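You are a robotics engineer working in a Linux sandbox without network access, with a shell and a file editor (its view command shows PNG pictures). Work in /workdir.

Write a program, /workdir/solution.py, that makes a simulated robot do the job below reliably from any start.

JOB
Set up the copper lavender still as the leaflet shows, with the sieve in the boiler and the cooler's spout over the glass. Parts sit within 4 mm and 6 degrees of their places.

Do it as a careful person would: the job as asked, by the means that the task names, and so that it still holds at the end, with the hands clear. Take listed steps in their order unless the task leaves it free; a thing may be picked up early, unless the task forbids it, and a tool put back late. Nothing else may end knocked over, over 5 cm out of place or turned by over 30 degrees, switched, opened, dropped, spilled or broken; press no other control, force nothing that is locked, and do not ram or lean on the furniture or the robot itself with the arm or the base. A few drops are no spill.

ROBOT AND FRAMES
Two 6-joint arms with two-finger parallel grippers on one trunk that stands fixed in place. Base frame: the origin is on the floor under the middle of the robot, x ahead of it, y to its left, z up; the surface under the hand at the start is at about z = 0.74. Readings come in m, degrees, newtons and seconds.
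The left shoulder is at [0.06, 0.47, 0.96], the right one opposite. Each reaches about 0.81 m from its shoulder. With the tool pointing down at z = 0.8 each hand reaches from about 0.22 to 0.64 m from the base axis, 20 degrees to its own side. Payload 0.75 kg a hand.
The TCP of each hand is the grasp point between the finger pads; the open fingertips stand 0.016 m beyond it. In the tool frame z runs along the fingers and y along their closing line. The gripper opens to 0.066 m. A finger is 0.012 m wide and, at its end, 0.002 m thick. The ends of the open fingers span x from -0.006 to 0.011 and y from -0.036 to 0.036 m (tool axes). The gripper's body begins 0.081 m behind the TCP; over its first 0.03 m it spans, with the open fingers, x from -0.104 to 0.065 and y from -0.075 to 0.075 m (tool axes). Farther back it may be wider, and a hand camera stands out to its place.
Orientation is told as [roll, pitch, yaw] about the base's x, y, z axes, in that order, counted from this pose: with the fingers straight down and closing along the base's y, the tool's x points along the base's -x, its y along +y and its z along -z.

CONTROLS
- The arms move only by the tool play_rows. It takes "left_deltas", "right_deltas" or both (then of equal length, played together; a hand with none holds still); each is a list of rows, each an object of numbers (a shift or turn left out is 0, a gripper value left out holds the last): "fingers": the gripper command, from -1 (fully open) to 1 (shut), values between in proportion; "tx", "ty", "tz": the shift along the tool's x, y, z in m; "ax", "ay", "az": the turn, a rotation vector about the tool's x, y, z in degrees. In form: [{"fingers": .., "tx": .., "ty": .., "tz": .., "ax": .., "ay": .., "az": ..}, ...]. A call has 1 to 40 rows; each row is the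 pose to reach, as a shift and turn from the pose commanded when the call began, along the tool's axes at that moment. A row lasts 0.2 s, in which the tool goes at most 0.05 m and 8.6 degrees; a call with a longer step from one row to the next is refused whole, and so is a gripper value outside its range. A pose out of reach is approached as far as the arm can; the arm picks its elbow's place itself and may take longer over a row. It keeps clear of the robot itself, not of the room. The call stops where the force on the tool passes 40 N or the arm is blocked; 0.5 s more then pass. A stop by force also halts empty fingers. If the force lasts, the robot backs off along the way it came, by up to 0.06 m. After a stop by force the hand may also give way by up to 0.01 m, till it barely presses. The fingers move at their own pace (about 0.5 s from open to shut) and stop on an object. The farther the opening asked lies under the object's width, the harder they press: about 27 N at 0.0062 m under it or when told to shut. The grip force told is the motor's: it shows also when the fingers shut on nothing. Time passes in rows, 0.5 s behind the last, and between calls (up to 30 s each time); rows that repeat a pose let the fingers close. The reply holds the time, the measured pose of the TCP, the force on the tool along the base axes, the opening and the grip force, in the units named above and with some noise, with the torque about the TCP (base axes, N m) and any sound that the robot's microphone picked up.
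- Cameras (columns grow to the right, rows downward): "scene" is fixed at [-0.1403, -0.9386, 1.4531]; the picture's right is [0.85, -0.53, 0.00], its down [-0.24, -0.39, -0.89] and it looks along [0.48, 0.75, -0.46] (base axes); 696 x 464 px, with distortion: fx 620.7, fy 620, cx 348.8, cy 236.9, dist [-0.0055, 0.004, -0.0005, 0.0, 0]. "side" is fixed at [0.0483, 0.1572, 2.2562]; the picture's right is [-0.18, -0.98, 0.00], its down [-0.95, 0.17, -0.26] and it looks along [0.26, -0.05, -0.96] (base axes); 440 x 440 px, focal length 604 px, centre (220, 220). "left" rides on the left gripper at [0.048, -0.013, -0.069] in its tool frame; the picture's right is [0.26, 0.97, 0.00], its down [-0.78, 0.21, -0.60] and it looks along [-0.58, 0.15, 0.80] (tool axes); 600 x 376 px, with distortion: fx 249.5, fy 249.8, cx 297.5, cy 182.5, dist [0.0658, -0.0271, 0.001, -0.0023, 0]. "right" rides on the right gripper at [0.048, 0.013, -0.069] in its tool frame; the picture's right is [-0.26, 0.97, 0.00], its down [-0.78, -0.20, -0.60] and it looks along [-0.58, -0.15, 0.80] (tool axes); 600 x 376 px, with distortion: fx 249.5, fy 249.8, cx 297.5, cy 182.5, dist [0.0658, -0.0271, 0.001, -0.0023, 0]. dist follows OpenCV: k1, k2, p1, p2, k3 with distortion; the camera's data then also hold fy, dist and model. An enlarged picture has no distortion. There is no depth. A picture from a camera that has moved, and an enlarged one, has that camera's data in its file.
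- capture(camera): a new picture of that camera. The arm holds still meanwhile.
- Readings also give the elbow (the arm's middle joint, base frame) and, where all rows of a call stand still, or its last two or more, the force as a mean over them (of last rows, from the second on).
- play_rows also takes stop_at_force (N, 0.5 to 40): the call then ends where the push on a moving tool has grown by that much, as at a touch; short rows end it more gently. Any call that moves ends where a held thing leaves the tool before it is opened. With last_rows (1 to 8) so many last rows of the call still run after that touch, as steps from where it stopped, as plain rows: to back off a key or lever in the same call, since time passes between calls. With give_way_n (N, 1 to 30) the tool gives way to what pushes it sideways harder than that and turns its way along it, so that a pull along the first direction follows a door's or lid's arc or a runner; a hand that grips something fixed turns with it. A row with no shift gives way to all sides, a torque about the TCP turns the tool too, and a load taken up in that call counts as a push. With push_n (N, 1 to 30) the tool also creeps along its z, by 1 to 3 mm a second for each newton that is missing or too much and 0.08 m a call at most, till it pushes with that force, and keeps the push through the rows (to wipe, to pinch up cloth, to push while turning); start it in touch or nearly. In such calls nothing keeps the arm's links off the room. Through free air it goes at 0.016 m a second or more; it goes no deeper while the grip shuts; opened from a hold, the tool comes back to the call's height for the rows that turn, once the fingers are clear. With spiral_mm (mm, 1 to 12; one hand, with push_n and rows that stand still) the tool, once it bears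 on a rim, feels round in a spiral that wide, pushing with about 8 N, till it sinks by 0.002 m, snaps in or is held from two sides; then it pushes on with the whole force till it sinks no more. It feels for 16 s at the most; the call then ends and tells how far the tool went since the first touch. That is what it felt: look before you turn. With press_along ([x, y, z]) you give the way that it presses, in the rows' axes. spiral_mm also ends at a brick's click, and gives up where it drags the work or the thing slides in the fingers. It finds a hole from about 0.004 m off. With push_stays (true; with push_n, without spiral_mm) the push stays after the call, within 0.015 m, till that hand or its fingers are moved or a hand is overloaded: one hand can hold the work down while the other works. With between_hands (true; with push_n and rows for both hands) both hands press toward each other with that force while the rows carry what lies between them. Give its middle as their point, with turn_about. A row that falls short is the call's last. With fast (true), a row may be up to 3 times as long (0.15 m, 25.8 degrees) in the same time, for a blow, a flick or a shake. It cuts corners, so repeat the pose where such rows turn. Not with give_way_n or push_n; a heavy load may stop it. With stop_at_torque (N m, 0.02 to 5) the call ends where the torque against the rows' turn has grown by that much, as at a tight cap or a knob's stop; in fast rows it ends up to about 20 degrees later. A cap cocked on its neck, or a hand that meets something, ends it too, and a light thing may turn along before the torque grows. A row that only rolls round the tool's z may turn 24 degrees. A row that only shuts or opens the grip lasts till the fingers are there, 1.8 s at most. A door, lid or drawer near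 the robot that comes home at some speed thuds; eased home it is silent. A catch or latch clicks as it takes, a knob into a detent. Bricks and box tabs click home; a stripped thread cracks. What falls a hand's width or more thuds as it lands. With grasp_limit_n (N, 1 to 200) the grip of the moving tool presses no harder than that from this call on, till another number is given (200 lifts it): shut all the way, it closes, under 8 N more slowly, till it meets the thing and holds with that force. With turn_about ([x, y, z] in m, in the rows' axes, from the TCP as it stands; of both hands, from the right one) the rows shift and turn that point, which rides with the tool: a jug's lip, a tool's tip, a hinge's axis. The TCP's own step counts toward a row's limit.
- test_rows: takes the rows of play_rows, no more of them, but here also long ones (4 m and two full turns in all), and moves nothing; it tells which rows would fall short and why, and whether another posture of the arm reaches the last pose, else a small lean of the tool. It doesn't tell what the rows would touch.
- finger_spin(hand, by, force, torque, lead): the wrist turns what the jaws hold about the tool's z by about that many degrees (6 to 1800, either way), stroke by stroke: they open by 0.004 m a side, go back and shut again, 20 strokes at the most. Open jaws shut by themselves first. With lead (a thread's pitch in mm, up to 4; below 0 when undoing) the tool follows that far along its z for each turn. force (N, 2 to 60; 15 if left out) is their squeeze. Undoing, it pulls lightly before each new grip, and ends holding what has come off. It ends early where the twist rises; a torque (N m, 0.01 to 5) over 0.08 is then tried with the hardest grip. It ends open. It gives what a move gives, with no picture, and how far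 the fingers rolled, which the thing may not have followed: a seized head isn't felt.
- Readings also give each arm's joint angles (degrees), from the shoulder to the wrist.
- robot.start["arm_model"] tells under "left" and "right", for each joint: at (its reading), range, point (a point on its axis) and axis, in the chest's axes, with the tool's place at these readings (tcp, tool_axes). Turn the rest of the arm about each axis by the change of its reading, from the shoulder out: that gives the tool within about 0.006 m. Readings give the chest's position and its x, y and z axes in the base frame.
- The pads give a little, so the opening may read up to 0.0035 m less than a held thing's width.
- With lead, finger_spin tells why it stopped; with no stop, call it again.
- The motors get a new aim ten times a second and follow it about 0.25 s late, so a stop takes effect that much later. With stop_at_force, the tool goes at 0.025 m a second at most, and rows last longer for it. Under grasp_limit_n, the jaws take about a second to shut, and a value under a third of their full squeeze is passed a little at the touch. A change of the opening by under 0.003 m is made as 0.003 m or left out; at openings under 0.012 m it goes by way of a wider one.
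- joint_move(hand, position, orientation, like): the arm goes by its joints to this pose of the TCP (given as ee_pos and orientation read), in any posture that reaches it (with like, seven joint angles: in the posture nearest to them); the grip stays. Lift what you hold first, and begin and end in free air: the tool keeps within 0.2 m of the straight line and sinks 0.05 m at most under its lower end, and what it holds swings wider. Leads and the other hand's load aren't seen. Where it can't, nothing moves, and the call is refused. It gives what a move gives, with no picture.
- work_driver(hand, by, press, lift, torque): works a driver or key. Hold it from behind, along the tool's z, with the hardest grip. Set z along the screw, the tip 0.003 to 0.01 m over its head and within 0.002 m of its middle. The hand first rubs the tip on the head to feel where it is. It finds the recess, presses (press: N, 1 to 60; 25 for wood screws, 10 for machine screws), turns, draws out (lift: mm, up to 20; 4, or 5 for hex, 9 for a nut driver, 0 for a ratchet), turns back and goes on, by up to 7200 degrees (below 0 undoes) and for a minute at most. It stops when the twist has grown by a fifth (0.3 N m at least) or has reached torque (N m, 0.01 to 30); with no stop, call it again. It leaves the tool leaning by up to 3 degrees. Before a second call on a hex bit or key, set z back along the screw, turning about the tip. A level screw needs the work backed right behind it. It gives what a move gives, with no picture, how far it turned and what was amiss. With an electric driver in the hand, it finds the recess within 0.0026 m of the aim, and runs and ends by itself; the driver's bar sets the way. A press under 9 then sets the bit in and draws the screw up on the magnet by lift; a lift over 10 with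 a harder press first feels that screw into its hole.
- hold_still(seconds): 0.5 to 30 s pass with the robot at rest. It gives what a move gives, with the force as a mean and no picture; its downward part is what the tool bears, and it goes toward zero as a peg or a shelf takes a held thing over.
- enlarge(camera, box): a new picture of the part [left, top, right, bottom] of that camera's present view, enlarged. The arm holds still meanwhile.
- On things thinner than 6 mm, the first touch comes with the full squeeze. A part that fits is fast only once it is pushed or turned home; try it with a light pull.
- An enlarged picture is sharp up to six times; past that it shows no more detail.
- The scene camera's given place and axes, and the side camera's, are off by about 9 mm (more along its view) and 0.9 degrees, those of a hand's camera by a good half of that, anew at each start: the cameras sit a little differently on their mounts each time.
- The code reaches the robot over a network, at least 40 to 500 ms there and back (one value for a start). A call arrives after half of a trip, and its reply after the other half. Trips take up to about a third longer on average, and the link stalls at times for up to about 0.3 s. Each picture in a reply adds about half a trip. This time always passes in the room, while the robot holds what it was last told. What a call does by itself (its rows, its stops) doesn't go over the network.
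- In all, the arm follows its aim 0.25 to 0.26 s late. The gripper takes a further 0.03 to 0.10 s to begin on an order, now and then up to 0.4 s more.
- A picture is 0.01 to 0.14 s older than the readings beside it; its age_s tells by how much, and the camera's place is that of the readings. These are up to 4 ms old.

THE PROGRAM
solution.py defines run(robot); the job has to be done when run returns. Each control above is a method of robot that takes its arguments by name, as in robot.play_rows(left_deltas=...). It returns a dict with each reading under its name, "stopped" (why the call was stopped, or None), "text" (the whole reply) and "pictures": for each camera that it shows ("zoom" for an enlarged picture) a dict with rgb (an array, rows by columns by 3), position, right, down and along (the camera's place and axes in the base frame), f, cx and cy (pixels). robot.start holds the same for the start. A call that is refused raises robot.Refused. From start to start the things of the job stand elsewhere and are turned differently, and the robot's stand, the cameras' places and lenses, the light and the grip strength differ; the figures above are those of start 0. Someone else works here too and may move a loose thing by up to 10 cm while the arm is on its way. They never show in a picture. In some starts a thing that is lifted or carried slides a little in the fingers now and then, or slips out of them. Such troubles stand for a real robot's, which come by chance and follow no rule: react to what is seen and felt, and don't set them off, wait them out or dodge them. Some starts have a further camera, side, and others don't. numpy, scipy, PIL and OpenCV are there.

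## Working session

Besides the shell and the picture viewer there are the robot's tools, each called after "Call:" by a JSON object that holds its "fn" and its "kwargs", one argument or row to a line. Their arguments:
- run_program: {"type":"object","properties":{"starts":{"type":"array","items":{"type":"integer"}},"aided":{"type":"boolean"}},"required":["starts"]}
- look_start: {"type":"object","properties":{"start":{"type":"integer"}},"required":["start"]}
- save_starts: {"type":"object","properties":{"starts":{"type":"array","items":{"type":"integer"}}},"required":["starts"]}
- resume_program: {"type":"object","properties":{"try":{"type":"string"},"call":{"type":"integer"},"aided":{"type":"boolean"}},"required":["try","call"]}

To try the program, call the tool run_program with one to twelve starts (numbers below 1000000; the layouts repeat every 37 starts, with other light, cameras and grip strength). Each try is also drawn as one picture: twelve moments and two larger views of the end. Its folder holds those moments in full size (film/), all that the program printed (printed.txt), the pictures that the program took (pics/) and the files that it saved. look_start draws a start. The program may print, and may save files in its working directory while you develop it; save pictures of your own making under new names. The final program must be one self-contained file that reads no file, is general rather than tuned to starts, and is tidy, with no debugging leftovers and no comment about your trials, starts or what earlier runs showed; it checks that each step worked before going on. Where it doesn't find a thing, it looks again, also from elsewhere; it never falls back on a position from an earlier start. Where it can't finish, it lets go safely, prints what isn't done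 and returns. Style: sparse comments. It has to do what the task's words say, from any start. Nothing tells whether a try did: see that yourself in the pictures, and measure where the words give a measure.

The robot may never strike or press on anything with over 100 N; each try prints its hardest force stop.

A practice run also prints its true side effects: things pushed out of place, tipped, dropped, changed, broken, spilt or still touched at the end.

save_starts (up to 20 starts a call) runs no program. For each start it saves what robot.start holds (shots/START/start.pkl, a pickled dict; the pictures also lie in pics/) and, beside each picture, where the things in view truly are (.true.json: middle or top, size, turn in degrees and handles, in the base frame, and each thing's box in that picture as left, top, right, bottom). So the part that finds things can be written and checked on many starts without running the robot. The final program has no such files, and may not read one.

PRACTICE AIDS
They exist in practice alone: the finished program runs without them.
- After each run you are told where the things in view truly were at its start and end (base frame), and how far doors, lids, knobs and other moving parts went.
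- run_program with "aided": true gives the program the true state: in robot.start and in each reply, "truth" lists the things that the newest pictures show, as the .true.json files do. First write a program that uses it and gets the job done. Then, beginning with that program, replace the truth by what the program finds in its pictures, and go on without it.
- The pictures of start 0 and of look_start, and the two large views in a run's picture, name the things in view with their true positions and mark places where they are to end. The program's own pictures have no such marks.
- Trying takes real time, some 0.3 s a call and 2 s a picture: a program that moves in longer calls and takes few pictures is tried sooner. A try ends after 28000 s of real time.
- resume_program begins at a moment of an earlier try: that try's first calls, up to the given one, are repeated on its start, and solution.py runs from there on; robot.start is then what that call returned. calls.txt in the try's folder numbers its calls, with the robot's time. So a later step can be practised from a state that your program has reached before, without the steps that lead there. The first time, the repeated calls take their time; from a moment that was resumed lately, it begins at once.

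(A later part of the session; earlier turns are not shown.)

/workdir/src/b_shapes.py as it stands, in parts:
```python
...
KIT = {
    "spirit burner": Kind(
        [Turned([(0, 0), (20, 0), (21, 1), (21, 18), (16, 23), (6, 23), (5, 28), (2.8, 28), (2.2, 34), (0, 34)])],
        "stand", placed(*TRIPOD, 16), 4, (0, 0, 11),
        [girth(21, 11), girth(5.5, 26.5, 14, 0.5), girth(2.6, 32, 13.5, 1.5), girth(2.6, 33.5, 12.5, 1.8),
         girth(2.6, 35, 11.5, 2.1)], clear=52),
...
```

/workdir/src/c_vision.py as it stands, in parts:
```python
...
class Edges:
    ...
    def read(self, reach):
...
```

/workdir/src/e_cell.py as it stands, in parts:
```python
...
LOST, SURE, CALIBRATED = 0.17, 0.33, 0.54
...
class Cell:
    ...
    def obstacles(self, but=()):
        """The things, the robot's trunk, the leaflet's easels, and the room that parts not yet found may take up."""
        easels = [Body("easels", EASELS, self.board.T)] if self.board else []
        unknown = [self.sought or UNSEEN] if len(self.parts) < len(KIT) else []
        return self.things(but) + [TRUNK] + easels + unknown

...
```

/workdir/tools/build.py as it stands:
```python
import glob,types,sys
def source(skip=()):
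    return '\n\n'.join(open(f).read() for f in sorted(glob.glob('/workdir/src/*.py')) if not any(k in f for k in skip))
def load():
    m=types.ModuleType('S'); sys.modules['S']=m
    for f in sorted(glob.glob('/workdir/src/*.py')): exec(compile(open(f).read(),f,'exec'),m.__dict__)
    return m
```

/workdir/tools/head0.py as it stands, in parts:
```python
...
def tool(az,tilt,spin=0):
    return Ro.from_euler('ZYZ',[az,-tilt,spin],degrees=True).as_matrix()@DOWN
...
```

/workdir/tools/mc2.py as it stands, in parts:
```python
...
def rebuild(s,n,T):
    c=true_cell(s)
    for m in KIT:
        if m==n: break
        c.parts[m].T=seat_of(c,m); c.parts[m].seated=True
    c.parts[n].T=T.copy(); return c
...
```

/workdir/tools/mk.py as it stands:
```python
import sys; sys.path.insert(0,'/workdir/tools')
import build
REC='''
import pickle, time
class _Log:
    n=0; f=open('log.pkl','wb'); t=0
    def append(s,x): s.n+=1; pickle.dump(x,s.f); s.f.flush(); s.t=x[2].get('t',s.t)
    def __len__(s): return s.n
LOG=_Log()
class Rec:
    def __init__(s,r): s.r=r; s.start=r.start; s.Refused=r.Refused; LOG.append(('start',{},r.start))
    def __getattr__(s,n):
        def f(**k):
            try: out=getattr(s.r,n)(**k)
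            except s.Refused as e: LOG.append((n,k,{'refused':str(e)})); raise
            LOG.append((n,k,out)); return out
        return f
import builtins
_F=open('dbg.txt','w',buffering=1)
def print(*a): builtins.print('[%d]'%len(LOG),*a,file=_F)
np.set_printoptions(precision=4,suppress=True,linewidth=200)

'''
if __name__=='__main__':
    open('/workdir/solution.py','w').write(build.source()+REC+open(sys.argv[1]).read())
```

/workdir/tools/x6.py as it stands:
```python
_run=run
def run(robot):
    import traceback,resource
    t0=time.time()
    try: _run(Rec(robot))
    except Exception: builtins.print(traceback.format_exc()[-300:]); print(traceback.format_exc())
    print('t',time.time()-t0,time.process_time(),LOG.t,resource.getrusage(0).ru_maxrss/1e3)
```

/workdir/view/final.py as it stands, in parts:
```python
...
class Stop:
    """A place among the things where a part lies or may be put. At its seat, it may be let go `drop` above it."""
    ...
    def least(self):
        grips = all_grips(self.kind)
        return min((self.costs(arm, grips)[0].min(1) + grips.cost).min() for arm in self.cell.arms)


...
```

```bash
cat /tmp/bash_jobs.1000/1334c7186035/stdout
```

```text
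300
boiler 112 start 24 [0.69 0.25 0.79] rel [0.13 0.27] axis [ 0.7 -0.6 -0.4] pick inf, with nothing around inf 6s
boiler 122 start 27 [0.67 0.06 0.79] rel [0.11 0.13] axis [-0.5 -0.8 -0.4] pick inf, with nothing around inf 5s
boiler 202 start 26 [0.46 0.18 0.78] rel [-0.1  0.2] axis [-0. -0. -1.] pick inf, with nothing around inf 4s
boiler 212 start 26 [0.68 0.13 0.79] rel [0.12 0.15] axis [ 0.8 -0.4 -0.4] pick inf, with nothing around inf 5s
boiler 252 start 4 [0.64 0.24 0.78] rel [0.08 0.26] axis [ 0. -0. -1.] pick inf, with nothing around inf 5s
boiler 262 start 28 [0.64 0.14 0.78] rel [0.08 0.16] axis [ 0.  0. -1.] pick inf, with nothing around inf 4s
boiler 292 start 5 [0.59 0.27 0.79] rel [0.03 0.29] axis [-0.6 -0.6 -0.4] pick inf, with nothing around 0.7 4s
boiler 42 start 35 [0.73 0.12 0.79] rel [0.12 0.19] axis [ 0.2  0.9 -0.4] pick inf, with nothing around inf 5s
boiler 52 start 7 [0.52 0.15 0.79] rel [-0.04  0.17] axis [ 0.6  0.7 -0.4] pick inf, with nothing around 0.7 4s
collecting glass 171 start 21 [ 0.56 -0.13  0.79] rel [ 0.   -0.11] axis [-0.6  0.8  0. ] pick inf, with nothing around 0.3 17s
column 144 start 23 [0.7  0.04 0.78] rel [0.14 0.06] axis [0. 0. 1.] pick inf, with nothing around inf 13s
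column 254 start 34 [ 0.64 -0.12  0.79] rel [0.03 0.  ] axis [0. 0. 1.] pick inf, with nothing around 0.5 11s
column 274 start 18 [0.75 0.21 0.78] rel [0.14 0.28] axis [-0.6 -0.8  0. ] pick inf, with nothing around inf 19s
column 284 start 34 [ 0.74 -0.03  0.78] rel [0.13 0.09] axis [-0. -0. -1.] pick inf, with nothing around inf 24s
column 4 start 29 [0.7  0.01 0.78] rel [0.14 0.03] axis [-0.8  0.6  0. ] pick inf, with nothing around inf 19s
column 54 start 22 [0.62 0.04 0.79] rel [0.06 0.01] axis [0. 0. 1.] pick inf, with nothing around 1.1 10s
column 64 start 16 [ 0.63 -0.12  0.79] rel [ 0.07 -0.  ] axis [-0. -0. -1.] pick inf, with nothing around 0.6 25s
column 84 start 36 [ 0.66 -0.06  0.78] rel [0.1  0.16] axis [0. 0. 1.] pick inf, with nothing around 3.1 13s
cooler 126 start 26 [ 0.68 -0.11  0.79] rel [ 0.12 -0.09] axis [0. 0. 1.] pick inf, with nothing around 1.2 23s
cooler 146 start 33 [ 0.6  -0.18  0.77] rel [ 0.04 -0.21] axis [-0.6  0.8  0. ] pick inf, with nothing around 0.6 16s
cooler 166 start 35 [ 0.67 -0.27  0.78] rel [ 0.06 -0.2 ] axis [ 0.7 -0.7  0. ] pick inf, with nothing around 2.2 14s
cooler 206 start 17 [ 0.68 -0.11  0.77] rel [ 0.12 -0.09] axis [-1.  -0.2  0. ] pick inf, with nothing around 2.0 15s
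cooler 226 start 19 [ 0.63 -0.21  0.77] rel [ 0.07 -0.19] axis [ 0.6 -0.8  0. ] pick inf, with nothing around 0.9 18s
cooler 266 start 22 [ 0.63 -0.04  0.79] rel [ 0.07 -0.07] axis [0.3 1.  0. ] pick inf, with nothing around 2.2 14s
cooler 46 start 33 [ 0.68 -0.03  0.79] rel [ 0.12 -0.06] axis [0. 0. 1.] pick inf, with nothing around 4.7 22s
cooling coil 137 start 18 [ 0.68 -0.11  0.79] rel [ 0.07 -0.04] axis [-0.8  0.6 -0. ] pick inf, with nothing around 2.6 21s
cooling coil 147 start 18 [ 0.68 -0.11  0.79] rel [ 0.07 -0.04] axis [-0.3 -1.  -0. ] pick inf, with nothing around 2.2 23s
cooling coil 187 start 11 [ 0.62 -0.05  0.79] rel [ 0.06 -0.03] axis [ 1.   0.2 -0. ] pick inf, with nothing around 1.8 24s
cooling coil 227 start 1 [ 0.68 -0.16  0.77] rel [ 0.12 -0.09] axis [ 0.8  0.6 -0. ] pick inf, with nothing around 2.1 26s
cooling coil 237 start 11 [ 0.62 -0.07  0.82] rel [ 0.06 -0.05] axis [0. 0. 1.] pick inf, with nothing around 0.6 17s
cooling coil 47 start 36 [ 0.67 -0.23  0.77] rel [ 0.11 -0.01] axis [-0.5  0.9 -0. ] pick inf, with nothing around 4.4 24s
cooling coil 87 start 16 [ 0.69 -0.18  0.77] rel [ 0.13 -0.06] axis [ 0.4  0.9 -0. ] pick inf, with nothing around 3.8 23s
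onion head 125 start 4 [0.62 0.01 0.8 ] rel [0.06 0.03] axis [0. 0. 1.] pick inf, with nothing around 1.6 13s
sieve 153 start 15 [ 0.63 -0.2   0.78] rel [ 0.07 -0.08] axis [0. 0. 1.] pick inf, with nothing around 0.2 5s
sieve 203 start 11 [0.5  0.   0.78] rel [-0.06  0.02] axis [ 0.3  0.8 -0.5] pick inf, with nothing around 0.6 5s
sieve 213 start 20 [0.39 0.29 0.75] rel [-0.17  0.36] axis [ 0.6  0.6 -0.5] pick inf, with nothing around inf 5s
sieve 223 start 2 [0.66 0.08 0.76] rel [0.1 0.1] axis [ 0.4  0.8 -0.5] pick inf, with nothing around inf 6s
sieve 263 start 24 [0.48 0.16 0.76] rel [-0.08  0.18] axis [-0.5  0.7 -0.5] pick inf, with nothing around inf 6s
sieve 293 start 28 [0.45 0.06 0.76] rel [-0.11  0.08] axis [-0.5  0.7 -0.5] pick inf, with nothing around inf 7s
sieve 53 start 3 [ 0.5  -0.15  0.78] rel [-0.06 -0.03] axis [ 0.4  0.8 -0.5] pick inf, with nothing around 0.3 6s
sieve 63 start 24 [0.63 0.01 0.78] rel [0.07 0.03] axis [0. 0. 1.] pick inf, with nothing around 2.9 6s
sieve 73 start 18 [0.55 0.15 0.76] rel [-0.06  0.22] axis [-0.8 -0.4 -0.5] pick inf, with nothing around inf 5s
swan neck 108 start 2 [ 0.56 -0.08  0.78] rel [ 0.   -0.06] axis [ 0.7  0.7 -0. ] pick inf, with nothing around 2.0 8s
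swan neck 118 start 27 [ 0.54 -0.17  0.78] rel [-0.02 -0.1 ] axis [ 0.9  0.5 -0. ] pick inf, with nothing around 0.4 8s
swan neck 158 start 36 [ 0.67 -0.35  0.76] rel [ 0.11 -0.13] axis [-1. -0. -0.] pick inf, with nothing around 8.3 8s
swan neck 188 start 2 [ 0.58 -0.12  0.78] rel [ 0.02 -0.1 ] axis [ 0.6 -0.8 -0. ] pick 5.7, with nothing around 0.4 8s
swan neck 198 start 0 [ 0.59 -0.03  0.78] rel [ 0.03 -0.01] axis [-0.7 -0.7 -0. ] pick inf, with nothing around 2.6 8s
swan neck 248 start 9 [ 0.63 -0.02  0.78] rel [ 0.07 -0.1 ] axis [ 0. -1. -0.] pick 5.6, with nothing around 3.5 8s
swan neck 28 start 28 [ 0.63 -0.19  0.76] rel [ 0.07 -0.17] axis [-0.7  0.7 -0. ] pick inf, with nothing around 10.9 8s
swan neck 298 start 21 [ 0.61 -0.12  0.78] rel [ 0.05 -0.1 ] axis [ 0.9  0.4 -0. ] pick inf, with nothing around 3.2 8s
swan neck 78 start 5 [ 0.66 -0.17  0.76] rel [ 0.1  -0.15] axis [-0.5  0.9 -0. ] pick inf, with nothing around inf 7s
swan neck 8 start 3 [ 0.59 -0.19  0.78] rel [ 0.03 -0.07] axis [ 0.7  0.7 -0. ] pick inf, with nothing around 0.9 9s
swan neck 88 start 31 [ 0.6  -0.06  0.78] rel [ 0.04 -0.04] axis [ 0.5  0.8 -0. ] pick inf, with nothing around 4.4 8s
thermometer 129 start 28 [0.7  0.06 0.76] rel [0.14 0.08] axis [-0.4  0.6  0.7] pick inf, with nothing around inf 19s
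thermometer 189 start 3 [ 0.51 -0.16  0.78] rel [-0.05 -0.04] axis [-1.  0. -0.] pick inf, with nothing around 0.1 20s
thermometer 19 start 34 [ 0.58 -0.1   0.78] rel [-0.03  0.02] axis [ 0.4 -0.6  0.7] pick inf, with nothing around 0.2 16s
thermometer 249 start 13 [ 0.56 -0.08  0.78] rel [ 0.   -0.06] axis [-0.7 -0.2  0.7] pick inf, with nothing around 0.2 21s
thermometer 259 start 3 [ 0.53 -0.09  0.78] rel [-0.03  0.03] axis [0.6 0.8 0. ] pick inf, with nothing around 0.2 20s
thermometer 299 start 17 [ 0.62 -0.07  0.78] rel [ 0.06 -0.05] axis [0.4 0.6 0.7] pick inf, with nothing around 0.8 21s
thermometer 49 start 29 [0.53 0.02 0.78] rel [-0.03  0.04] axis [ 0.6  0.8 -0. ] pick inf, with nothing around 0.3 19s
thermometer 69 start 1 [ 0.46 -0.2   0.76] rel [-0.1  -0.13] axis [-0.3  0.6  0.7] pick inf, with nothing around 0.7 17s
thermometer 79 start 18 [ 0.74 -0.18  0.76] rel [ 0.13 -0.11] axis [-0.6 -0.3  0.7] pick inf, with nothing around 5.9 14s
thermometer 99 start 14 [ 0.59 -0.03  0.78] rel [ 0.03 -0.01] axis [-0.6  0.3  0.7] pick inf, with nothing around 1.4 20s
237
```

```bash
cd /workdir; python tools/mk.py tools/x6.py; rm -rf bak/src_019; cp -r src bak/src_019; cd tools; export OMP_NUM_THREADS=1 OPENBLAS_NUM_THREADS=1; grep FAIL ../view/mcA.txt | sed -E 's/^FAIL [a-z ]+([0-9]+) .*/\1/' | tr '\n' ' ' > ../view/fails.txt; cat > mc3.py <<'E'
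from mc2 import *
C=pickle.load(open(F,'rb'))
for i in map(int,open('/workdir/view/fails.txt').read().split()):
    s,n,T=C[i]; c=rebuild(s,n,T); p=c.parts[n]; seated=[c.parts[m] for m in KIT if c.parts[m].seated]; res='none'
    for k in range(len(seated)+1):
        v=Stop(c,p,p.T,c.obstacles([p]+seated[len(seated)-k:])).least()
        if np.isfinite(v): res='%d off -> %.1f'%(k,v); break
    single=[b.name for b in c.obstacles([p]) if np.isfinite(Stop(c,p,p.T,c.obstacles([p,b]) if b.name in KIT else [x for x in c.obstacles([p]) if x.name!=b.name]).least())]
    print(n,i,res,'| alone:',single,flush=True)
E
nohup python mc3.py > ../view/mc3.txt 2>&1 &
```

```text
(no output)
```

Call:
{"fn": "run_program", "kwargs": {
  "starts": [101,104,107,110,113,116,119,122,125,128]
}}

```text
start 101: the program ran to its end; ended at 879 s after 533 calls; force stops 0; side effects: none; picture: runs/019_start101/film.png
truly, at the start (base frame, m): spirit burner middle [0.411, 0.068, 0.769], turned -60.0 degrees; boiler middle [0.645, 0.205, 0.784], turned -90.0 degrees; sieve middle [0.429, -0.091, 0.769], turned 20.0 degrees; column middle [0.542, 0.175, 0.775], turned -77.0 degrees; onion head middle [0.525, 0.345, 0.764], turned 16.0 degrees; cooler middle [0.534, -0.257, 0.788], turned -96.0 degrees; cooling coil middle [0.526, -0.466, 0.761], turned 178.0 degrees; swan neck middle [0.598, -0.36, 0.802], turned -180.0 degrees; thermometer middle [0.366, -0.173, 0.755], turned -94.0 degrees; collecting glass middle [0.438, -0.297, 0.776], turned 8.0 degrees; still stand middle [0.56, -0.07, 0.795], turned -90.0 degrees; lavender still board middle [0.55, -0.07, 0.772], turned -90.0 degrees
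truly, at the end (base frame, m): spirit burner middle [0.578, -0.005, 0.785], turned -71.0 degrees; boiler middle [0.579, -0.005, 0.846], turned -93.0 degrees; sieve middle [0.58, -0.004, 0.881], turned 69.0 degrees; column middle [0.58, -0.004, 0.893], turned -61.0 degrees; onion head middle [0.579, -0.003, 0.938], turned -135.0 degrees; cooler middle [0.566, -0.14, 0.868], turned -90.0 degrees; cooling coil middle [0.58, -0.139, 0.883], turned 16.0 degrees; swan neck middle [0.58, -0.071, 0.966], turned -89.0 degrees; thermometer middle [0.579, -0.033, 1.013], turned 116.0 degrees; collecting glass middle [0.52, -0.14, 0.792], turned 12.0 degrees
truly, parts that move: brown carton back top flap turns from 90 (shut) to 0 (open) degrees: 0 at the start, 0 to 0 on the way, 0 at the end; brown carton front top flap turns from 90 (shut) to 0 (open) degrees: 0 at the start, 0 to 0 on the way, 0 at the end

start 104: the program ran to its end; ended at 787 s after 485 calls; force stops 0; side effects: none; picture: runs/019_start104/film.png
truly, at the start (base frame, m): spirit burner middle [0.394, -0.049, 0.769], turned -52.0 degrees; boiler middle [0.664, 0.263, 0.784], turned 175.0 degrees; sieve middle [0.399, 0.127, 0.769], turned 138.0 degrees; column middle [0.59, 0.163, 0.775], turned -90.0 degrees; onion head middle [0.477, 0.398, 0.764], turned 151.0 degrees; cooler middle [0.647, -0.21, 0.788], turned -90.0 degrees; cooling coil middle [0.566, -0.25, 0.799], turned 45.0 degrees; swan neck middle [0.597, -0.31, 0.802], turned 180.0 degrees; thermometer middle [0.373, -0.185, 0.753], turned -21.0 degrees; collecting glass middle [0.355, 0.021, 0.764], turned 165.0 degrees; still stand middle [0.56, -0.02, 0.795], turned -90.0 degrees; lavender still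 board middle [0.55, -0.02, 0.772], turned -90.0 degrees
truly, at the end (base frame, m): spirit burner middle [0.579, 0.044, 0.785], turned -38.0 degrees; boiler middle [0.579, 0.044, 0.846], turned 154.0 degrees; sieve middle [0.58, 0.044, 0.881], turned -173.0 degrees; column middle [0.579, 0.044, 0.893], turned -92.0 degrees; onion head middle [0.579, 0.044, 0.938], turned 127.0 degrees; cooler middle [0.566, -0.09, 0.868], turned -89.0 degrees; cooling coil middle [0.58, -0.09, 0.883], turned 60.0 degrees; swan neck middle [0.579, -0.022, 0.966], turned -89.0 degrees; thermometer middle [0.579, 0.016, 1.013], turned -136.0 degrees; collecting glass middle [0.521, -0.089, 0.792], turned 145.0 degrees
truly, parts that move: brown carton back top flap turns from 90 (shut) to 0 (open) degrees: 0 at the start, 0 to 0 on the way, 0 at the end; brown carton front top flap turns from 90 (shut) to 0 (open) degrees: 0 at the start, 0 to 0 on the way, 0 at the end; brown carton left top flap turns from 90 (shut) to 0 (open) degrees: 0 at the start, 0 to 0 on the way, 0 at the end

start 107: the program ran to its end; ended at 1001 s after 580 calls; force stops 0; side effects: none; picture: runs/019_start107/film.png
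truly, at the start (base frame, m): spirit burner middle [0.428, 0.034, 0.769], turned 34.0 degrees; boiler middle [0.645, 0.305, 0.784], turned -90.0 degrees; sieve middle [0.373, 0.166, 0.764], turned 102.0 degrees; column middle [0.642, 0.213, 0.775], turned -14.0 degrees; onion head middle [0.521, 0.322, 0.782], turned -67.0 degrees; cooler middle [0.64, -0.166, 0.788], turned 73.0 degrees; cooling coil middle [0.52, -0.199, 0.799], turned -26.0 degrees; swan neck middle [0.597, -0.26, 0.802], turned 180.0 degrees; thermometer middle [0.405, -0.097, 0.765], turned 34.0 degrees; collecting glass middle [0.361, -0.169, 0.764], turned -176.0 degrees; still stand middle [0.56, 0.03, 0.795], turned -90.0 degrees; lavender still board middle [0.55, 0.03, 0.772], turned -90.0 degrees; lavender still leaflet middle [0.84, 0.304, 0.873], turned -89.0 degrees
truly, at the end (base frame, m): spirit burner middle [0.578, 0.095, 0.785], turned 44.0 degrees; boiler middle [0.579, 0.096, 0.846], turned -107.0 degrees; sieve middle [0.579, 0.095, 0.881], turned 175.0 degrees; column middle [0.579, 0.096, 0.893], turned -31.0 degrees; onion head middle [0.579, 0.097, 0.938], turned -81.0 degrees; cooler middle [0.565, -0.039, 0.868], turned -90.0 degrees; cooling coil middle [0.578, -0.038, 0.883], turned 157.0 degrees; swan neck middle [0.579, 0.03, 0.966], turned -90.0 degrees; thermometer middle [0.58, 0.067, 1.013], turned 56.0 degrees; collecting glass middle [0.521, -0.039, 0.792], turned -131.0 degrees
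truly, parts that move: brown carton left top flap turns from 90 (shut) to 0 (open) degrees: 0 at the start, 0 to 0 on the way, 0 at the end; brown carton front top flap turns from 90 (shut) to 0 (open) degrees: 0 at the start, 0 to 0 on the way, 0 at the end; brown carton back top flap turns from 90 (shut) to 0 (open) degrees: 0 at the start, 0 to 0 on the way, 0 at the end

start 110: the program ran to its end; ended at 1104 s after 565 calls; force stops 0; side effects: none; picture: runs/019_start110/film.png
truly, at the start (base frame, m): spirit burner middle [0.364, -0.141, 0.757], turned 76.0 degrees; boiler middle [0.645, 0.055, 0.784], turned -90.0 degrees; sieve middle [0.363, 0.084, 0.757], turned -175.0 degrees; column middle [0.59, -0.037, 0.775], turned -90.0 degrees; onion head middle [0.451, 0.118, 0.782], turned 79.0 degrees; cooler middle [0.667, -0.436, 0.788], turned 157.0 degrees; cooling coil middle [0.682, -0.21, 0.799], turned -38.0 degrees; swan neck middle [0.597, -0.51, 0.802], turned 180.0 degrees; thermometer middle [0.442, -0.3, 0.765], turned 151.0 degrees; collecting glass middle [0.328, -0.489, 0.757], turned -91.0 degrees; still stand middle [0.56, -0.22, 0.795], turned -90.0 degrees; lavender still board middle [0.55, -0.22, 0.772], turned -90.0 degrees
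truly, at the end (base frame, m): spirit burner middle [0.578, -0.154, 0.785], turned 55.0 degrees; boiler middle [0.578, -0.155, 0.846], turned -156.0 degrees; sieve middle [0.578, -0.156, 0.881], turned 148.0 degrees; column middle [0.579, -0.154, 0.893], turned -118.0 degrees; onion head middle [0.58, -0.154, 0.938], turned 13.0 degrees; cooler middle [0.564, -0.29, 0.868], turned -89.0 degrees; cooling coil middle [0.578, -0.289, 0.883], turned -24.0 degrees; swan neck middle [0.579, -0.222, 0.966], turned -91.0 degrees; thermometer middle [0.579, -0.184, 1.013], turned -170.0 degrees; collecting glass middle [0.52, -0.291, 0.792], turned 91.0 degrees
truly, parts that move: brown carton back top flap turns from 90 (shut) to 0 (open) degrees: 0 at the start, 0 to 0 on the way, 0 at the end; brown carton front top flap turns from 90 (shut) to 0 (open) degrees: 0 at the start, 0 to 0 on the way, 0 at the end; brown carton left top flap turns from 90 (shut) to 0 (open) degrees: 0 at the start, 0 to 0 on the way, 0 at the end

start 113: the program ran to its end; ended at 884 s after 481 calls; force stops 0; side effects: none; picture: runs/019_start113/film.png
truly, at the start (base frame, m): spirit burner middle [0.395, -0.065, 0.769], turned 28.0 degrees; boiler middle [0.624, 0.34, 0.779], turned -23.0 degrees; sieve middle [0.407, 0.037, 0.769], turned 93.0 degrees; column middle [0.405, 0.377, 0.768], turned 1.0 degrees; onion head middle [0.522, 0.403, 0.764], turned -71.0 degrees; cooler middle [0.647, -0.21, 0.788], turned -90.0 degrees; cooling coil middle [0.545, -0.21, 0.799], turned -90.0 degrees; swan neck middle [0.597, -0.31, 0.802], turned 180.0 degrees; thermometer middle [0.337, -0.159, 0.753], turned 83.0 degrees; collecting glass middle [0.462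, -0.255, 0.776], turned 102.0 degrees; still stand middle [0.56, -0.02, 0.795], turned -90.0 degrees; lavender still board middle [0.55, -0.02, 0.772], turned -90.0 degrees
truly, at the end (base frame, m): spirit burner middle [0.579, 0.045, 0.785], turned 45.0 degrees; boiler middle [0.579, 0.044, 0.846], turned -71.0 degrees; sieve middle [0.58, 0.044, 0.881], turned 78.0 degrees; column middle [0.58, 0.044, 0.893], turned -56.0 degrees; onion head middle [0.58, 0.044, 0.938], turned -25.0 degrees; cooler middle [0.566, -0.09, 0.868], turned -88.0 degrees; cooling coil middle [0.579, -0.089, 0.883], turned -88.0 degrees; swan neck middle [0.58, -0.022, 0.966], turned -90.0 degrees; thermometer middle [0.58, 0.015, 1.013], turned 111.0 degrees; collecting glass middle [0.521, -0.089, 0.792], turned 108.0 degrees
truly, parts that move: brown carton back top flap turns from 90 (shut) to 0 (open) degrees: 0 at the start, 0 to 0 on the way, 0 at the end; brown carton front top flap turns from 90 (shut) to 0 (open) degrees: 0 at the start, 0 to 0 on the way, 0 at the end; brown carton left top flap turns from 90 (shut) to 0 (open) degrees: 0 at the start, 0 to 0 on the way, 0 at the end

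start 116: the program ran to its end; ended at 736 s after 480 calls; force stops 0; side effects: none; picture: runs/019_start116/film.png
truly, at the start (base frame, m): spirit burner middle [0.343, 0.248, 0.757], turned -131.0 degrees; boiler middle [0.634, 0.297, 0.784], turned 81.0 degrees; sieve middle [0.367, 0.144, 0.757], turned -105.0 degrees; column middle [0.59, 0.163, 0.775], turned -90.0 degrees; onion head middle [0.524, 0.294, 0.782], turned 25.0 degrees; cooler middle [0.661, -0.242, 0.788], turned 170.0 degrees; cooling coil middle [0.545, -0.21, 0.799], turned -90.0 degrees; swan neck middle [0.597, -0.31, 0.802], turned 180.0 degrees; thermometer middle [0.44, -0.201, 0.765], turned 55.0 degrees; collecting glass middle [0.353, -0.232, 0.764], turned -106.0 degrees; still stand middle [0.56, -0.02, 0.795], turned -90.0 degrees; lavender still board middle [0.55, -0.02, 0.772], turned -90.0 degrees
truly, at the end (base frame, m): spirit burner middle [0.578, 0.045, 0.785], turned -58.0 degrees; boiler middle [0.579, 0.045, 0.846], turned 58.0 degrees; sieve middle [0.578, 0.045, 0.881], turned -152.0 degrees; column middle [0.579, 0.044, 0.893], turned -98.0 degrees; onion head middle [0.578, 0.045, 0.938], turned 53.0 degrees; cooler middle [0.566, -0.09, 0.868], turned -89.0 degrees; cooling coil middle [0.579, -0.088, 0.883], turned -84.0 degrees; swan neck middle [0.578, -0.022, 0.966], turned -89.0 degrees; thermometer middle [0.578, 0.015, 1.013], turned 144.0 degrees; collecting glass middle [0.521, -0.089, 0.792], turned -117.0 degrees
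truly, parts that move: brown carton front top flap turns from 90 (shut) to 0 (open) degrees: 0 at the start, 0 to 0 on the way, 0 at the end; brown carton back top flap turns from 90 (shut) to 0 (open) degrees: 0 at the start, 0 to 0 on the way, 0 at the end; brown carton left top flap turns from 90 (shut) to 0 (open) degrees: 0 at the start, 0 to 0 on the way, 0 at the end

start 119: the program ran to its end; ended at 753 s after 496 calls; force stops 0; side effects: none; picture: runs/019_start119/film.png
truly, at the start (base frame, m): spirit burner middle [0.368, 0.011, 0.757], turned -69.0 degrees; boiler middle [0.664, 0.243, 0.784], turned -90.0 degrees; sieve middle [0.336, 0.091, 0.757], turned 151.0 degrees; column middle [0.547, 0.183, 0.775], turned -95.0 degrees; onion head middle [0.541, 0.273, 0.782], turned -32.0 degrees; cooler middle [0.629, -0.222, 0.788], turned 94.0 degrees; cooling coil middle [0.548, -0.231, 0.799], turned 71.0 degrees; swan neck middle [0.597, -0.31, 0.802], turned 180.0 degrees; thermometer middle [0.445, -0.148, 0.765], turned -154.0 degrees; collecting glass middle [0.418, 0.099, 0.776], turned -85.0 degrees; still stand middle [0.56, -0.02, 0.795], turned -90.0 degrees; lavender still board middle [0.55, -0.02, 0.772], turned -90.0 degrees
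truly, at the end (base frame, m): spirit burner middle [0.578, 0.045, 0.786], turned -41.0 degrees; boiler middle [0.579, 0.044, 0.846], turned -114.0 degrees; sieve middle [0.58, 0.043, 0.881], turned -157.0 degrees; column middle [0.579, 0.044, 0.893], turned -128.0 degrees; onion head middle [0.579, 0.044, 0.938], turned -14.0 degrees; cooler middle [0.566, -0.09, 0.868], turned -91.0 degrees; cooling coil middle [0.58, -0.09, 0.883], turned 53.0 degrees; swan neck middle [0.58, -0.022, 0.966], turned -90.0 degrees; thermometer middle [0.58, 0.016, 1.013], turned -80.0 degrees; collecting glass middle [0.521, -0.09, 0.792], turned -107.0 degrees
truly, parts that move: brown carton left top flap turns from 90 (shut) to 0 (open) degrees: 0 at the start, 0 to 0 on the way, 0 at the end; brown carton front top flap turns from 90 (shut) to 0 (open) degrees: 0 at the start, 0 to 0 on the way, 0 at the end; brown carton back top flap turns from 90 (shut) to 0 (open) degrees: 0 at the start, 0 to 0 on the way, 0 at the end

start 122: the program ran to its end; ended at 999 s after 567 calls; force stops 0; side effects: none; picture: runs/019_start122/film.png
truly, at the start (base frame, m): spirit burner middle [0.396, 0.171, 0.769], turned 127.0 degrees; boiler middle [0.667, 0.234, 0.784], turned 6.0 degrees; sieve middle [0.368, 0.024, 0.763], turned -124.0 degrees; column middle [0.541, 0.226, 0.775], turned -26.0 degrees; onion head middle [0.439, 0.341, 0.776], turned 178.0 degrees; cooler middle [0.64, -0.226, 0.788], turned 66.0 degrees; cooling coil middle [0.521, -0.21, 0.799], turned -94.0 degrees; swan neck middle [0.598, -0.31, 0.802], turned -180.0 degrees; thermometer middle [0.342, -0.108, 0.753], turned 131.0 degrees; collecting glass middle [0.362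, -0.257, 0.764], turned 117.0 degrees; still stand middle [0.56, -0.02, 0.795], turned -90.0 degrees; lavender still board middle [0.55, -0.02, 0.772], turned -90.0 degrees
truly, at the end (base frame, m): spirit burner middle [0.578, 0.044, 0.785], turned 98.0 degrees; boiler middle [0.578, 0.045, 0.846], turned -17.0 degrees; sieve middle [0.578, 0.044, 0.881], turned 93.0 degrees; column middle [0.578, 0.045, 0.893], turned -14.0 degrees; onion head middle [0.578, 0.045, 0.938], turned 163.0 degrees; cooler middle [0.566, -0.09, 0.868], turned -89.0 degrees; cooling coil middle [0.58, -0.09, 0.883], turned -102.0 degrees; swan neck middle [0.579, -0.022, 0.966], turned -89.0 degrees; thermometer middle [0.578, 0.016, 1.013], turned 154.0 degrees; collecting glass middle [0.52, -0.09, 0.792], turned 114.0 degrees
truly, parts that move: brown carton left top flap turns from 90 (shut) to 0 (open) degrees: 0 at the start, 0 to 0 on the way, 0 at the end; brown carton front top flap turns from 90 (shut) to 0 (open) degrees: 0 at the start, 0 to 0 on the way, 0 at the end; brown carton back top flap turns from 90 (shut) to 0 (open) degrees: 0 at the start, 0 to 0 on the way, 0 at the end

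start 125: the program ran to its end; ended at 983 s after 532 calls; force stops 0; side effects: none; picture: runs/019_start125/film.png
truly, at the start (base frame, m): spirit burner middle [0.371, 0.125, 0.763], turned 152.0 degrees; boiler middle [0.632, 0.285, 0.784], turned 75.0 degrees; sieve middle [0.449, 0.159, 0.769], turned -65.0 degrees; column middle [0.64, 0.154, 0.775], turned -180.0 degrees; onion head middle [0.428, 0.34, 0.776], turned 26.0 degrees; cooler middle [0.647, -0.21, 0.788], turned -90.0 degrees; cooling coil middle [0.545, -0.258, 0.799], turned 137.0 degrees; swan neck middle [0.598, -0.31, 0.802], turned -180.0 degrees; thermometer middle [0.378, -0.014, 0.753], turned -1.0 degrees; collecting glass middle [0.358, -0.182, 0.764], turned -58.0 degrees; still stand middle [0.56, -0.02, 0.795], turned -90.0 degrees; lavender still board middle [0.55, -0.02, 0.772], turned -90.0 degrees
truly, at the end (base frame, m): spirit burner middle [0.578, 0.045, 0.785], turned -143.0 degrees; boiler middle [0.579, 0.044, 0.846], turned 50.0 degrees; sieve middle [0.579, 0.044, 0.881], turned -105.0 degrees; column middle [0.579, 0.045, 0.893], turned -173.0 degrees; onion head middle [0.58, 0.045, 0.938], turned -66.0 degrees; cooler middle [0.565, -0.091, 0.868], turned -89.0 degrees; cooling coil middle [0.579, -0.092, 0.883], turned 124.0 degrees; swan neck middle [0.58, -0.023, 0.966], turned -91.0 degrees; thermometer middle [0.581, 0.014, 1.013], turned -13.0 degrees; collecting glass middle [0.521, -0.09, 0.792], turned -69.0 degrees
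truly, parts that move: brown carton front top flap turns from 90 (shut) to 0 (open) degrees: 0 at the start, 0 to 0 on the way, 0 at the end; brown carton left top flap turns from 90 (shut) to 0 (open) degrees: 0 at the start, 0 to 0 on the way, 0 at the end; brown carton back top flap turns from 90 (shut) to 0 (open) degrees: 0 at the start, 0 to 0 on the way, 0 at the end

start 128: the program ran to its end; ended at 817 s after 505 calls; force stops 0; side effects: none; picture: runs/019_start128/film.png
truly, at the start (base frame, m): spirit burner middle [0.368, 0.116, 0.762], turned 65.0 degrees; boiler middle [0.635, 0.304, 0.784], turned -4.0 degrees; sieve middle [0.44, -0.015, 0.769], turned -138.0 degrees; column middle [0.631, 0.179, 0.775], turned -27.0 degrees; onion head middle [0.53, 0.255, 0.782], turned -90.0 degrees; cooler middle [0.647, -0.21, 0.788], turned -90.0 degrees; cooling coil middle [0.534, -0.407, 0.761], turned 180.0 degrees; swan neck middle [0.597, -0.31, 0.802], turned 180.0 degrees; thermometer middle [0.347, -0.153, 0.753], turned 25.0 degrees; collecting glass middle [0.346, -0.063, 0.764], turned 46.0 degrees; still stand middle [0.56, -0.02, 0.795], turned -90.0 degrees; lavender still board middle [0.55, -0.02, 0.772], turned -90.0 degrees
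truly, at the end (base frame, m): spirit burner middle [0.578, 0.045, 0.785], turned 147.0 degrees; boiler middle [0.577, 0.045, 0.846], turned -33.0 degrees; sieve middle [0.578, 0.044, 0.881], turned -131.0 degrees; column middle [0.578, 0.046, 0.893], turned -41.0 degrees; onion head middle [0.578, 0.046, 0.938], turned -80.0 degrees; cooler middle [0.564, -0.09, 0.868], turned -89.0 degrees; cooling coil middle [0.577, -0.09, 0.883], turned -31.0 degrees; swan neck middle [0.577, -0.021, 0.966], turned -90.0 degrees; thermometer middle [0.577, 0.016, 1.013], turned 51.0 degrees; collecting glass middle [0.521, -0.089, 0.792], turned 30.0 degrees
truly, parts that move: brown carton left top flap turns from 90 (shut) to 0 (open) degrees: 0 at the start, 0 to 0 on the way, 0 at the end; brown carton front top flap turns from 90 (shut) to 0 (open) degrees: 0 at the start, 0 to 0 on the way, 0 at the end; brown carton back top flap turns from 90 (shut) to 0 (open) degrees: 0 at the start, 0 to 0 on the way, 0 at the end
```

```bash
cd /workdir; cat > tools/ev.sh <<'E'
for d in /workdir/runs/$1_start*; do echo "-- ${d##*start}: $(grep -v 'observe\|mount\|stand \[\|support\|let go\| down [a-z]\|witness\|closed\|misfit\|=====\|rival\|plan\|\] found\|is set up\|\] t ' $d/dbg.txt | sed 's/stopped: stopped in row.*left the tool.*/LOST/; s/ in the fingers//' | cut -c1-110 | head -${2:-12} | tr '\n' ';')"; done
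E
sh tools/ev.sh 019; sort view/mc3.txt | cut -c1-120
```

```text
-- 101: [97] the spirit burner has shifted;[176] the left arm LOST;
-- 104: [352] the cooling coil doesn't go in;[365] the cooling coil has shifted;
-- 107: [221] the left arm LOST;[282] the left arm LOST;[424] the right arm LOST;
-- 110: 
-- 113: [245] the column doesn't go in;
-- 116: [58] the spirit burner isn't where it was;
-- 119: 
-- 122: [210] the sieve isn't where it was;[259] the sieve can't be made out;
-- 125: [58] the spirit burner isn't where it was;[264] the column doesn't go in;
-- 128: [369] the cooling coil can't be made out;
boiler 112 none | alone: []
boiler 122 none | alone: []
boiler 202 none | alone: []
boiler 212 none | alone: []
boiler 252 none | alone: []
boiler 262 none | alone: []
boiler 292 none | alone: ['onion head']
boiler 42 none | alone: []
boiler 52 none | alone: ['board', 'column']
collecting glass 171 none | alone: ['stand']
column 144 none | alone: []
column 254 none | alone: ['stand', 'cooling coil']
column 274 none | alone: ['board']
column 284 none | alone: []
column 4 none | alone: []
column 54 2 off -> 6.8 | alone: []
column 64 2 off -> 9.0 | alone: ['stand', 'boiler']
column 84 none | alone: []
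cooler 126 none | alone: ['stand']
cooler 146 none | alone: ['cooling coil', 'swan neck']
cooler 166 none | alone: ['cooling coil', 'swan neck']
cooler 206 none | alone: ['board', 'stand']
cooler 226 none | alone: ['cooling coil', 'swan neck']
cooler 266 none | alone: ['stand']
cooler 46 none | alone: ['stand']
cooling coil 137 none | alone: []
cooling coil 147 none | alone: []
cooling coil 187 none | alone: []
cooling coil 227 1 off -> 8.5 | alone: ['board', 'cooler']
cooling coil 237 1 off -> 0.6 | alone: ['cooler']
cooling coil 47 none | alone: []
cooling coil 87 none | alone: []
onion head 125 3 off -> 4.0 | alone: []
sieve 153 none | alone: ['stand', 'cooler']
sieve 203 none | alone: ['stand']
sieve 213 none | alone: []
sieve 223 none | alone: []
sieve 263 none | alone: ['board']
sieve 293 none | alone: ['board']
sieve 53 none | alone: ['stand']
sieve 63 none | alone: []
sieve 73 none | alone: ['board']
swan neck 108 7 off -> 10.1 | alone: ['stand', 'collecting glass']
swan neck 118 none | alone: ['stand']
swan neck 158 none | alone: ['board', 'stand']
swan neck 188 0 off -> 5.7 | alone: ['board', 'stand', 'spirit burner', 'collecting glass', 'boiler', 'sieve', 'column',
swan neck 198 none | alone: ['stand']
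swan neck 248 0 off -> 5.6 | alone: ['board', 'stand', 'spirit burner', 'collecting glass', 'boiler', 'sieve', 'column',
swan neck 28 none | alone: ['board']
swan neck 298 none | alone: ['stand']
swan neck 78 none | alone: ['board']
swan neck 8 none | alone: ['stand']
swan neck 88 none | alone: ['stand']
thermometer 129 none | alone: []
thermometer 189 8 off -> 1.4 | alone: ['collecting glass']
thermometer 19 none | alone: ['stand']
thermometer 249 8 off -> 5.0 | alone: ['collecting glass']
thermometer 259 none | alone: []
thermometer 299 none | alone: []
thermometer 49 none | alone: ['stand']
thermometer 69 none | alone: ['board', 'stand']
thermometer 79 none | alone: []
thermometer 99 none | alone: []
```

```bash
cd /workdir; for x in "104 335 385" "113 230 265" "125 250 285"; do set -- $x; echo "--- $1"; awk -F'[][]' -v a=$2 -v b=$3 '$2>=a && $2<=b' runs/019_start$1/dbg.txt | sed -E 's/ sd \[[^]]*\]//; s/\| (board|stand|spirit b|collecti|swan nec|thermome|onion he) [0-9.]+\/[0-9]+ ?//g' | cut -c1-200; done
```

```text
--- 104
[339] closed cooling coil 0.0213 20.7 [ 0.1  0.2 -0.8  0.  -0.3  0.2]
[342] right observe [-0.1  0.  -0.  -0.   0.1 -0. ] | cooling  0.50/435 [ 0.1 -0.5  0.2  1.3  1.3  1.6]
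[345] right observe [-0.2 -0.5  0.6 -0.1  0.  -0.1] | boiler 0.57/272 | column 0.33/235 | cooler 0.46/135 | cooling  0.49/433 [-0.1  0.   0.1 -0.  -0.1 -0. ]
[348] right observe [-0.   0.2  0.1 -0.  -0.2  0. ] | boiler 0.58/275 | column 0.32/230 | cooler 0.49/141 | cooling  0.48/437 [-0.  -0.   0.  -0.   0.  -0.1]
[352] right observe [-0.1 -0.2 -0.3  0.1  0.1  0. ] | boiler 0.58/266 | column 0.35/235 | cooler 0.27/197 | cooling  0.40/521 [ 0.2 -0.4  0.7  0.9 -2.6  1.1]
[352] down cooling coil 0.05600000000000001 [ 0.6  1.5  8.8 -1.2  0.3  0.4]
[352] the cooling coil doesn't go in
[353] plan cooling coil held right seat cost 1.3 width 22 tilts 50o 51o drop 0.0 [ 56. 111.] [ 80. 109.]
[356] right observe [-0.4 -0.3  0.2  0.  -0.  -0.1] | boiler 0.56/254 | column 0.34/261 | cooler 0.41/202 | cooling  0.39/536 [-0.1  0.   0.1 -0.1 -0.2 -0.1]
[359] right observe [-0.   0.6  0.2  0.  -0.1  0.1] | boiler 0.59/273 | column 0.33/265 | cooler 0.43/203 | cooling  0.38/527 [ 0.1 -0.  -0.1  0.1  0.1  0.2]
[365] right observe [-0.7 -0.3 -0.1 -0.   0.   0. ] | boiler 0.58/273 | column 0.37/276 | cooler 0.46/221 | cooling  0.37/598 [ 0.1  0.   0.5 -0.3 -3.5 -0.6]
[365] the cooling coil has shifted in the fingers
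[366] plan cooling coil held right seat cost 1.4 width 22 tilts 53o 55o drop 0.0 [ 73. 123.] [55. 90.]
[369] right observe [ 0.5  0.   0.1 -0.   0.  -0.1] | boiler 0.48/212 | column 0.34/254 | cooler 0.49/206 | cooling  0.40/610 [ 0.2  0.3 -0.7 -0.9 -1.3 -1.4]
[373] right observe [ 0.  -0.2  0.2  0.   0.  -0. ] | boiler 0.55/244 | column 0.33/244 | cooler 0.52/200 | cooling  0.39/590 [ 0.   0.1 -0.1 -0.2 -0.  -0.2]
[379] right observe [ 0.1 -0.1 -0.5 -0.1  0.  -0.1] | boiler 0.56/251 | column 0.34/212 | cooler 0.54/187 | cooling  0.42/601 [ 0.1  0.2 -0.3 -0.4 -0.9 -0.4]
[379] down cooling coil 0.05600000000000001 [ 0.8 -0.2  0.7 -1.  -0.7 -0.1]
[383] right observe [-0.2 -0.3  0.3  0.1  0.   0. ] | boiler 0.56/254 | column 0.36/165 | cooler 0.46/198 | cooling  0.45/517 [ 0.  -0.1  0.1  0.4  0.4  0.6]
[383] down cooling coil 0.031000000000000007 [-0.7  1.8  1.5  0.8  0.3 -0.2]
--- 113
[232] closed column 0.054 21.8 [-0.3 -0.1 -0.6  0.   0.1 -0.2]
[235] left observe [-0.3  0.1  0.  -0.   0.  -0.1] | column 0.63/668 [-0.1  0.1  0.1  0.3  0.1 -0.3]
[238] left observe [-0.1  0.  -0.  -0.   0.   0. ] | boiler 0.68/68 | sieve 0.57/31 | column 0.56/668 [ 0.  -0.   0.1 -0.1  0.   0.1]
[241] left observe [-0.1 -0.1  0.1  0.1  0.   0. ] | cooler 0.50/41 | boiler 0.58/167 | sieve 0.66/12 | column 0.57/664 [ 0.   0.1 -0.  -0.   0.   0. ]
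[245] left observe [-0.7  0.6 -0.9  0.  -0.2 -0.1] | cooler 0.49/31 | boiler 0.33/205 | column 0.55/663 [-0.1  0.   0.1  0.  -0.1 -0. ]
[245] down column 0.0 [ 2.7 -1.5  4.7 -0.4 -1.6 -0.3]
[245] the column doesn't go in
[246] plan column held left seat cost 0.6 width 55 tilts 46u 45u drop 0.0 [ 57. -55.] [ 68. -25.]
[249] left observe [-0.5 -0.4 -0.3  0.   0.1 -0. ] | cooler 0.58/288 | boiler 0.75/74 | sieve 0.49/28 | column 0.55/662 [ 0.1 -0.1 -0.3  0.1  0.  -0.1]
[252] left observe [ 0.5  0.2 -0.2  0.   0.   0.1] | cooler 0.60/238 | boiler 0.60/146 | sieve 0.45/16 | column 0.57/667 [ 0.  -0.   0.   0.   0.1 -0. ]
[256] left observe [-0.2  0.1  0.1 -0.  -0.  -0.1] | cooler 0.61/230 | boiler 0.69/171 | column 0.59/613 [-0.1 -0.   0.2  0.  -0.1 -0. ]
[256] down column 0.0 [ 0.7 -0.6  0.2 -0.  -0.2 -0. ]
[256] let go column [ 0.7 -0.6  0.2 -0.  -0.2 -0. ]
[261] left observe [-0.4  0.4 -0.5 -0.   0.   0. ] | cooler 0.57/107 | boiler 0.66/169 | column 0.61/629 [ 0.7 -0.5  0.1  0.  -0.2 -0. ]
[261] misfit column [ 0.7 -0.7  0.1  0.  -0.2  0. ] True
[264] left observe [-0.1  0.6 -0.3  0.3  0.2  0.2] 
--- 125
[252] left observe [-0.1  0.9  0.9 -0.1  0.2  0.1] | cooler 0.50/144 | cooling  0.34/509 | boiler 0.47/95 | sieve 0.27/52 | column 0.66/665 [ 0.   0.   0.   0.1  0.1 -0.1]
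[256] left observe [-0.3 -0.5 -0.9  0.1  0.1 -0.1] | cooler 0.55/26 | cooling  0.41/447 | boiler 0.66/220 | column 0.66/670 [-0.  0.  0. -0. -0.  0.]
[264] left observe [-0.5  0.7  0.3  0.  -0.1  0.1] | cooler 0.64/27 | cooling  0.41/417 | boiler 0.38/253 | column 0.65/669 [-0.1 -0.   0.1 -0.  -0.1  0. ]
[264] down column 0.0 [ 1.7 -1.2  5.6 -0.6 -1.   0. ]
[264] the column doesn't go in
[265] plan column held left seat cost 0.5 width 56 tilts 41u 40u drop 0.0 [55. 19.] [ 57. -20.]
[268] left observe [-0.2  0.3  0.8  0.   0.   0. ] | cooler 0.58/289 | boiler 0.74/100 | sieve 0.48/49 | column 0.63/663 [ 0.1 -0.  -0.1 -0.   0.1  0. ]
[271] left observe [ 0.6  0.1 -0.3 -0.  -0.1 -0.1] | cooler 0.56/250 | boiler 0.55/194 | sieve 0.52/16 | column 0.64/671 [-0.  0.  0. -0. -0.  0.]
[276] left observe [ 0.1 -0.2 -0.  -0.  -0.1 -0.1] | cooler 0.57/220 | boiler 0.71/186 | column 0.64/625 [-0.   0.   0.1 -0.   0.2  0. ]
[276] down column 0.0 [0.4 0.5 0.9 0.1 0.1 0.2]
[276] let go column [0.4 0.5 0.9 0.1 0.1 0.2]
[281] left observe [-0.1  0.  -0.1 -0.   0.1  0. ] | cooler 0.63/109 | cooling  0.29/11 | boiler 0.65/181 | sieve 0.62/16 | column 0.60/651 [ 0.5  0.3  0.1 -0.  -0.1 -0. ]
[281] misfit column [ 0.6  0.4  0.1 -0.  -0.1  0. ] True
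[284] left observe [ 0.6  0.  -0.3  0.   0.1  0. ] 
```

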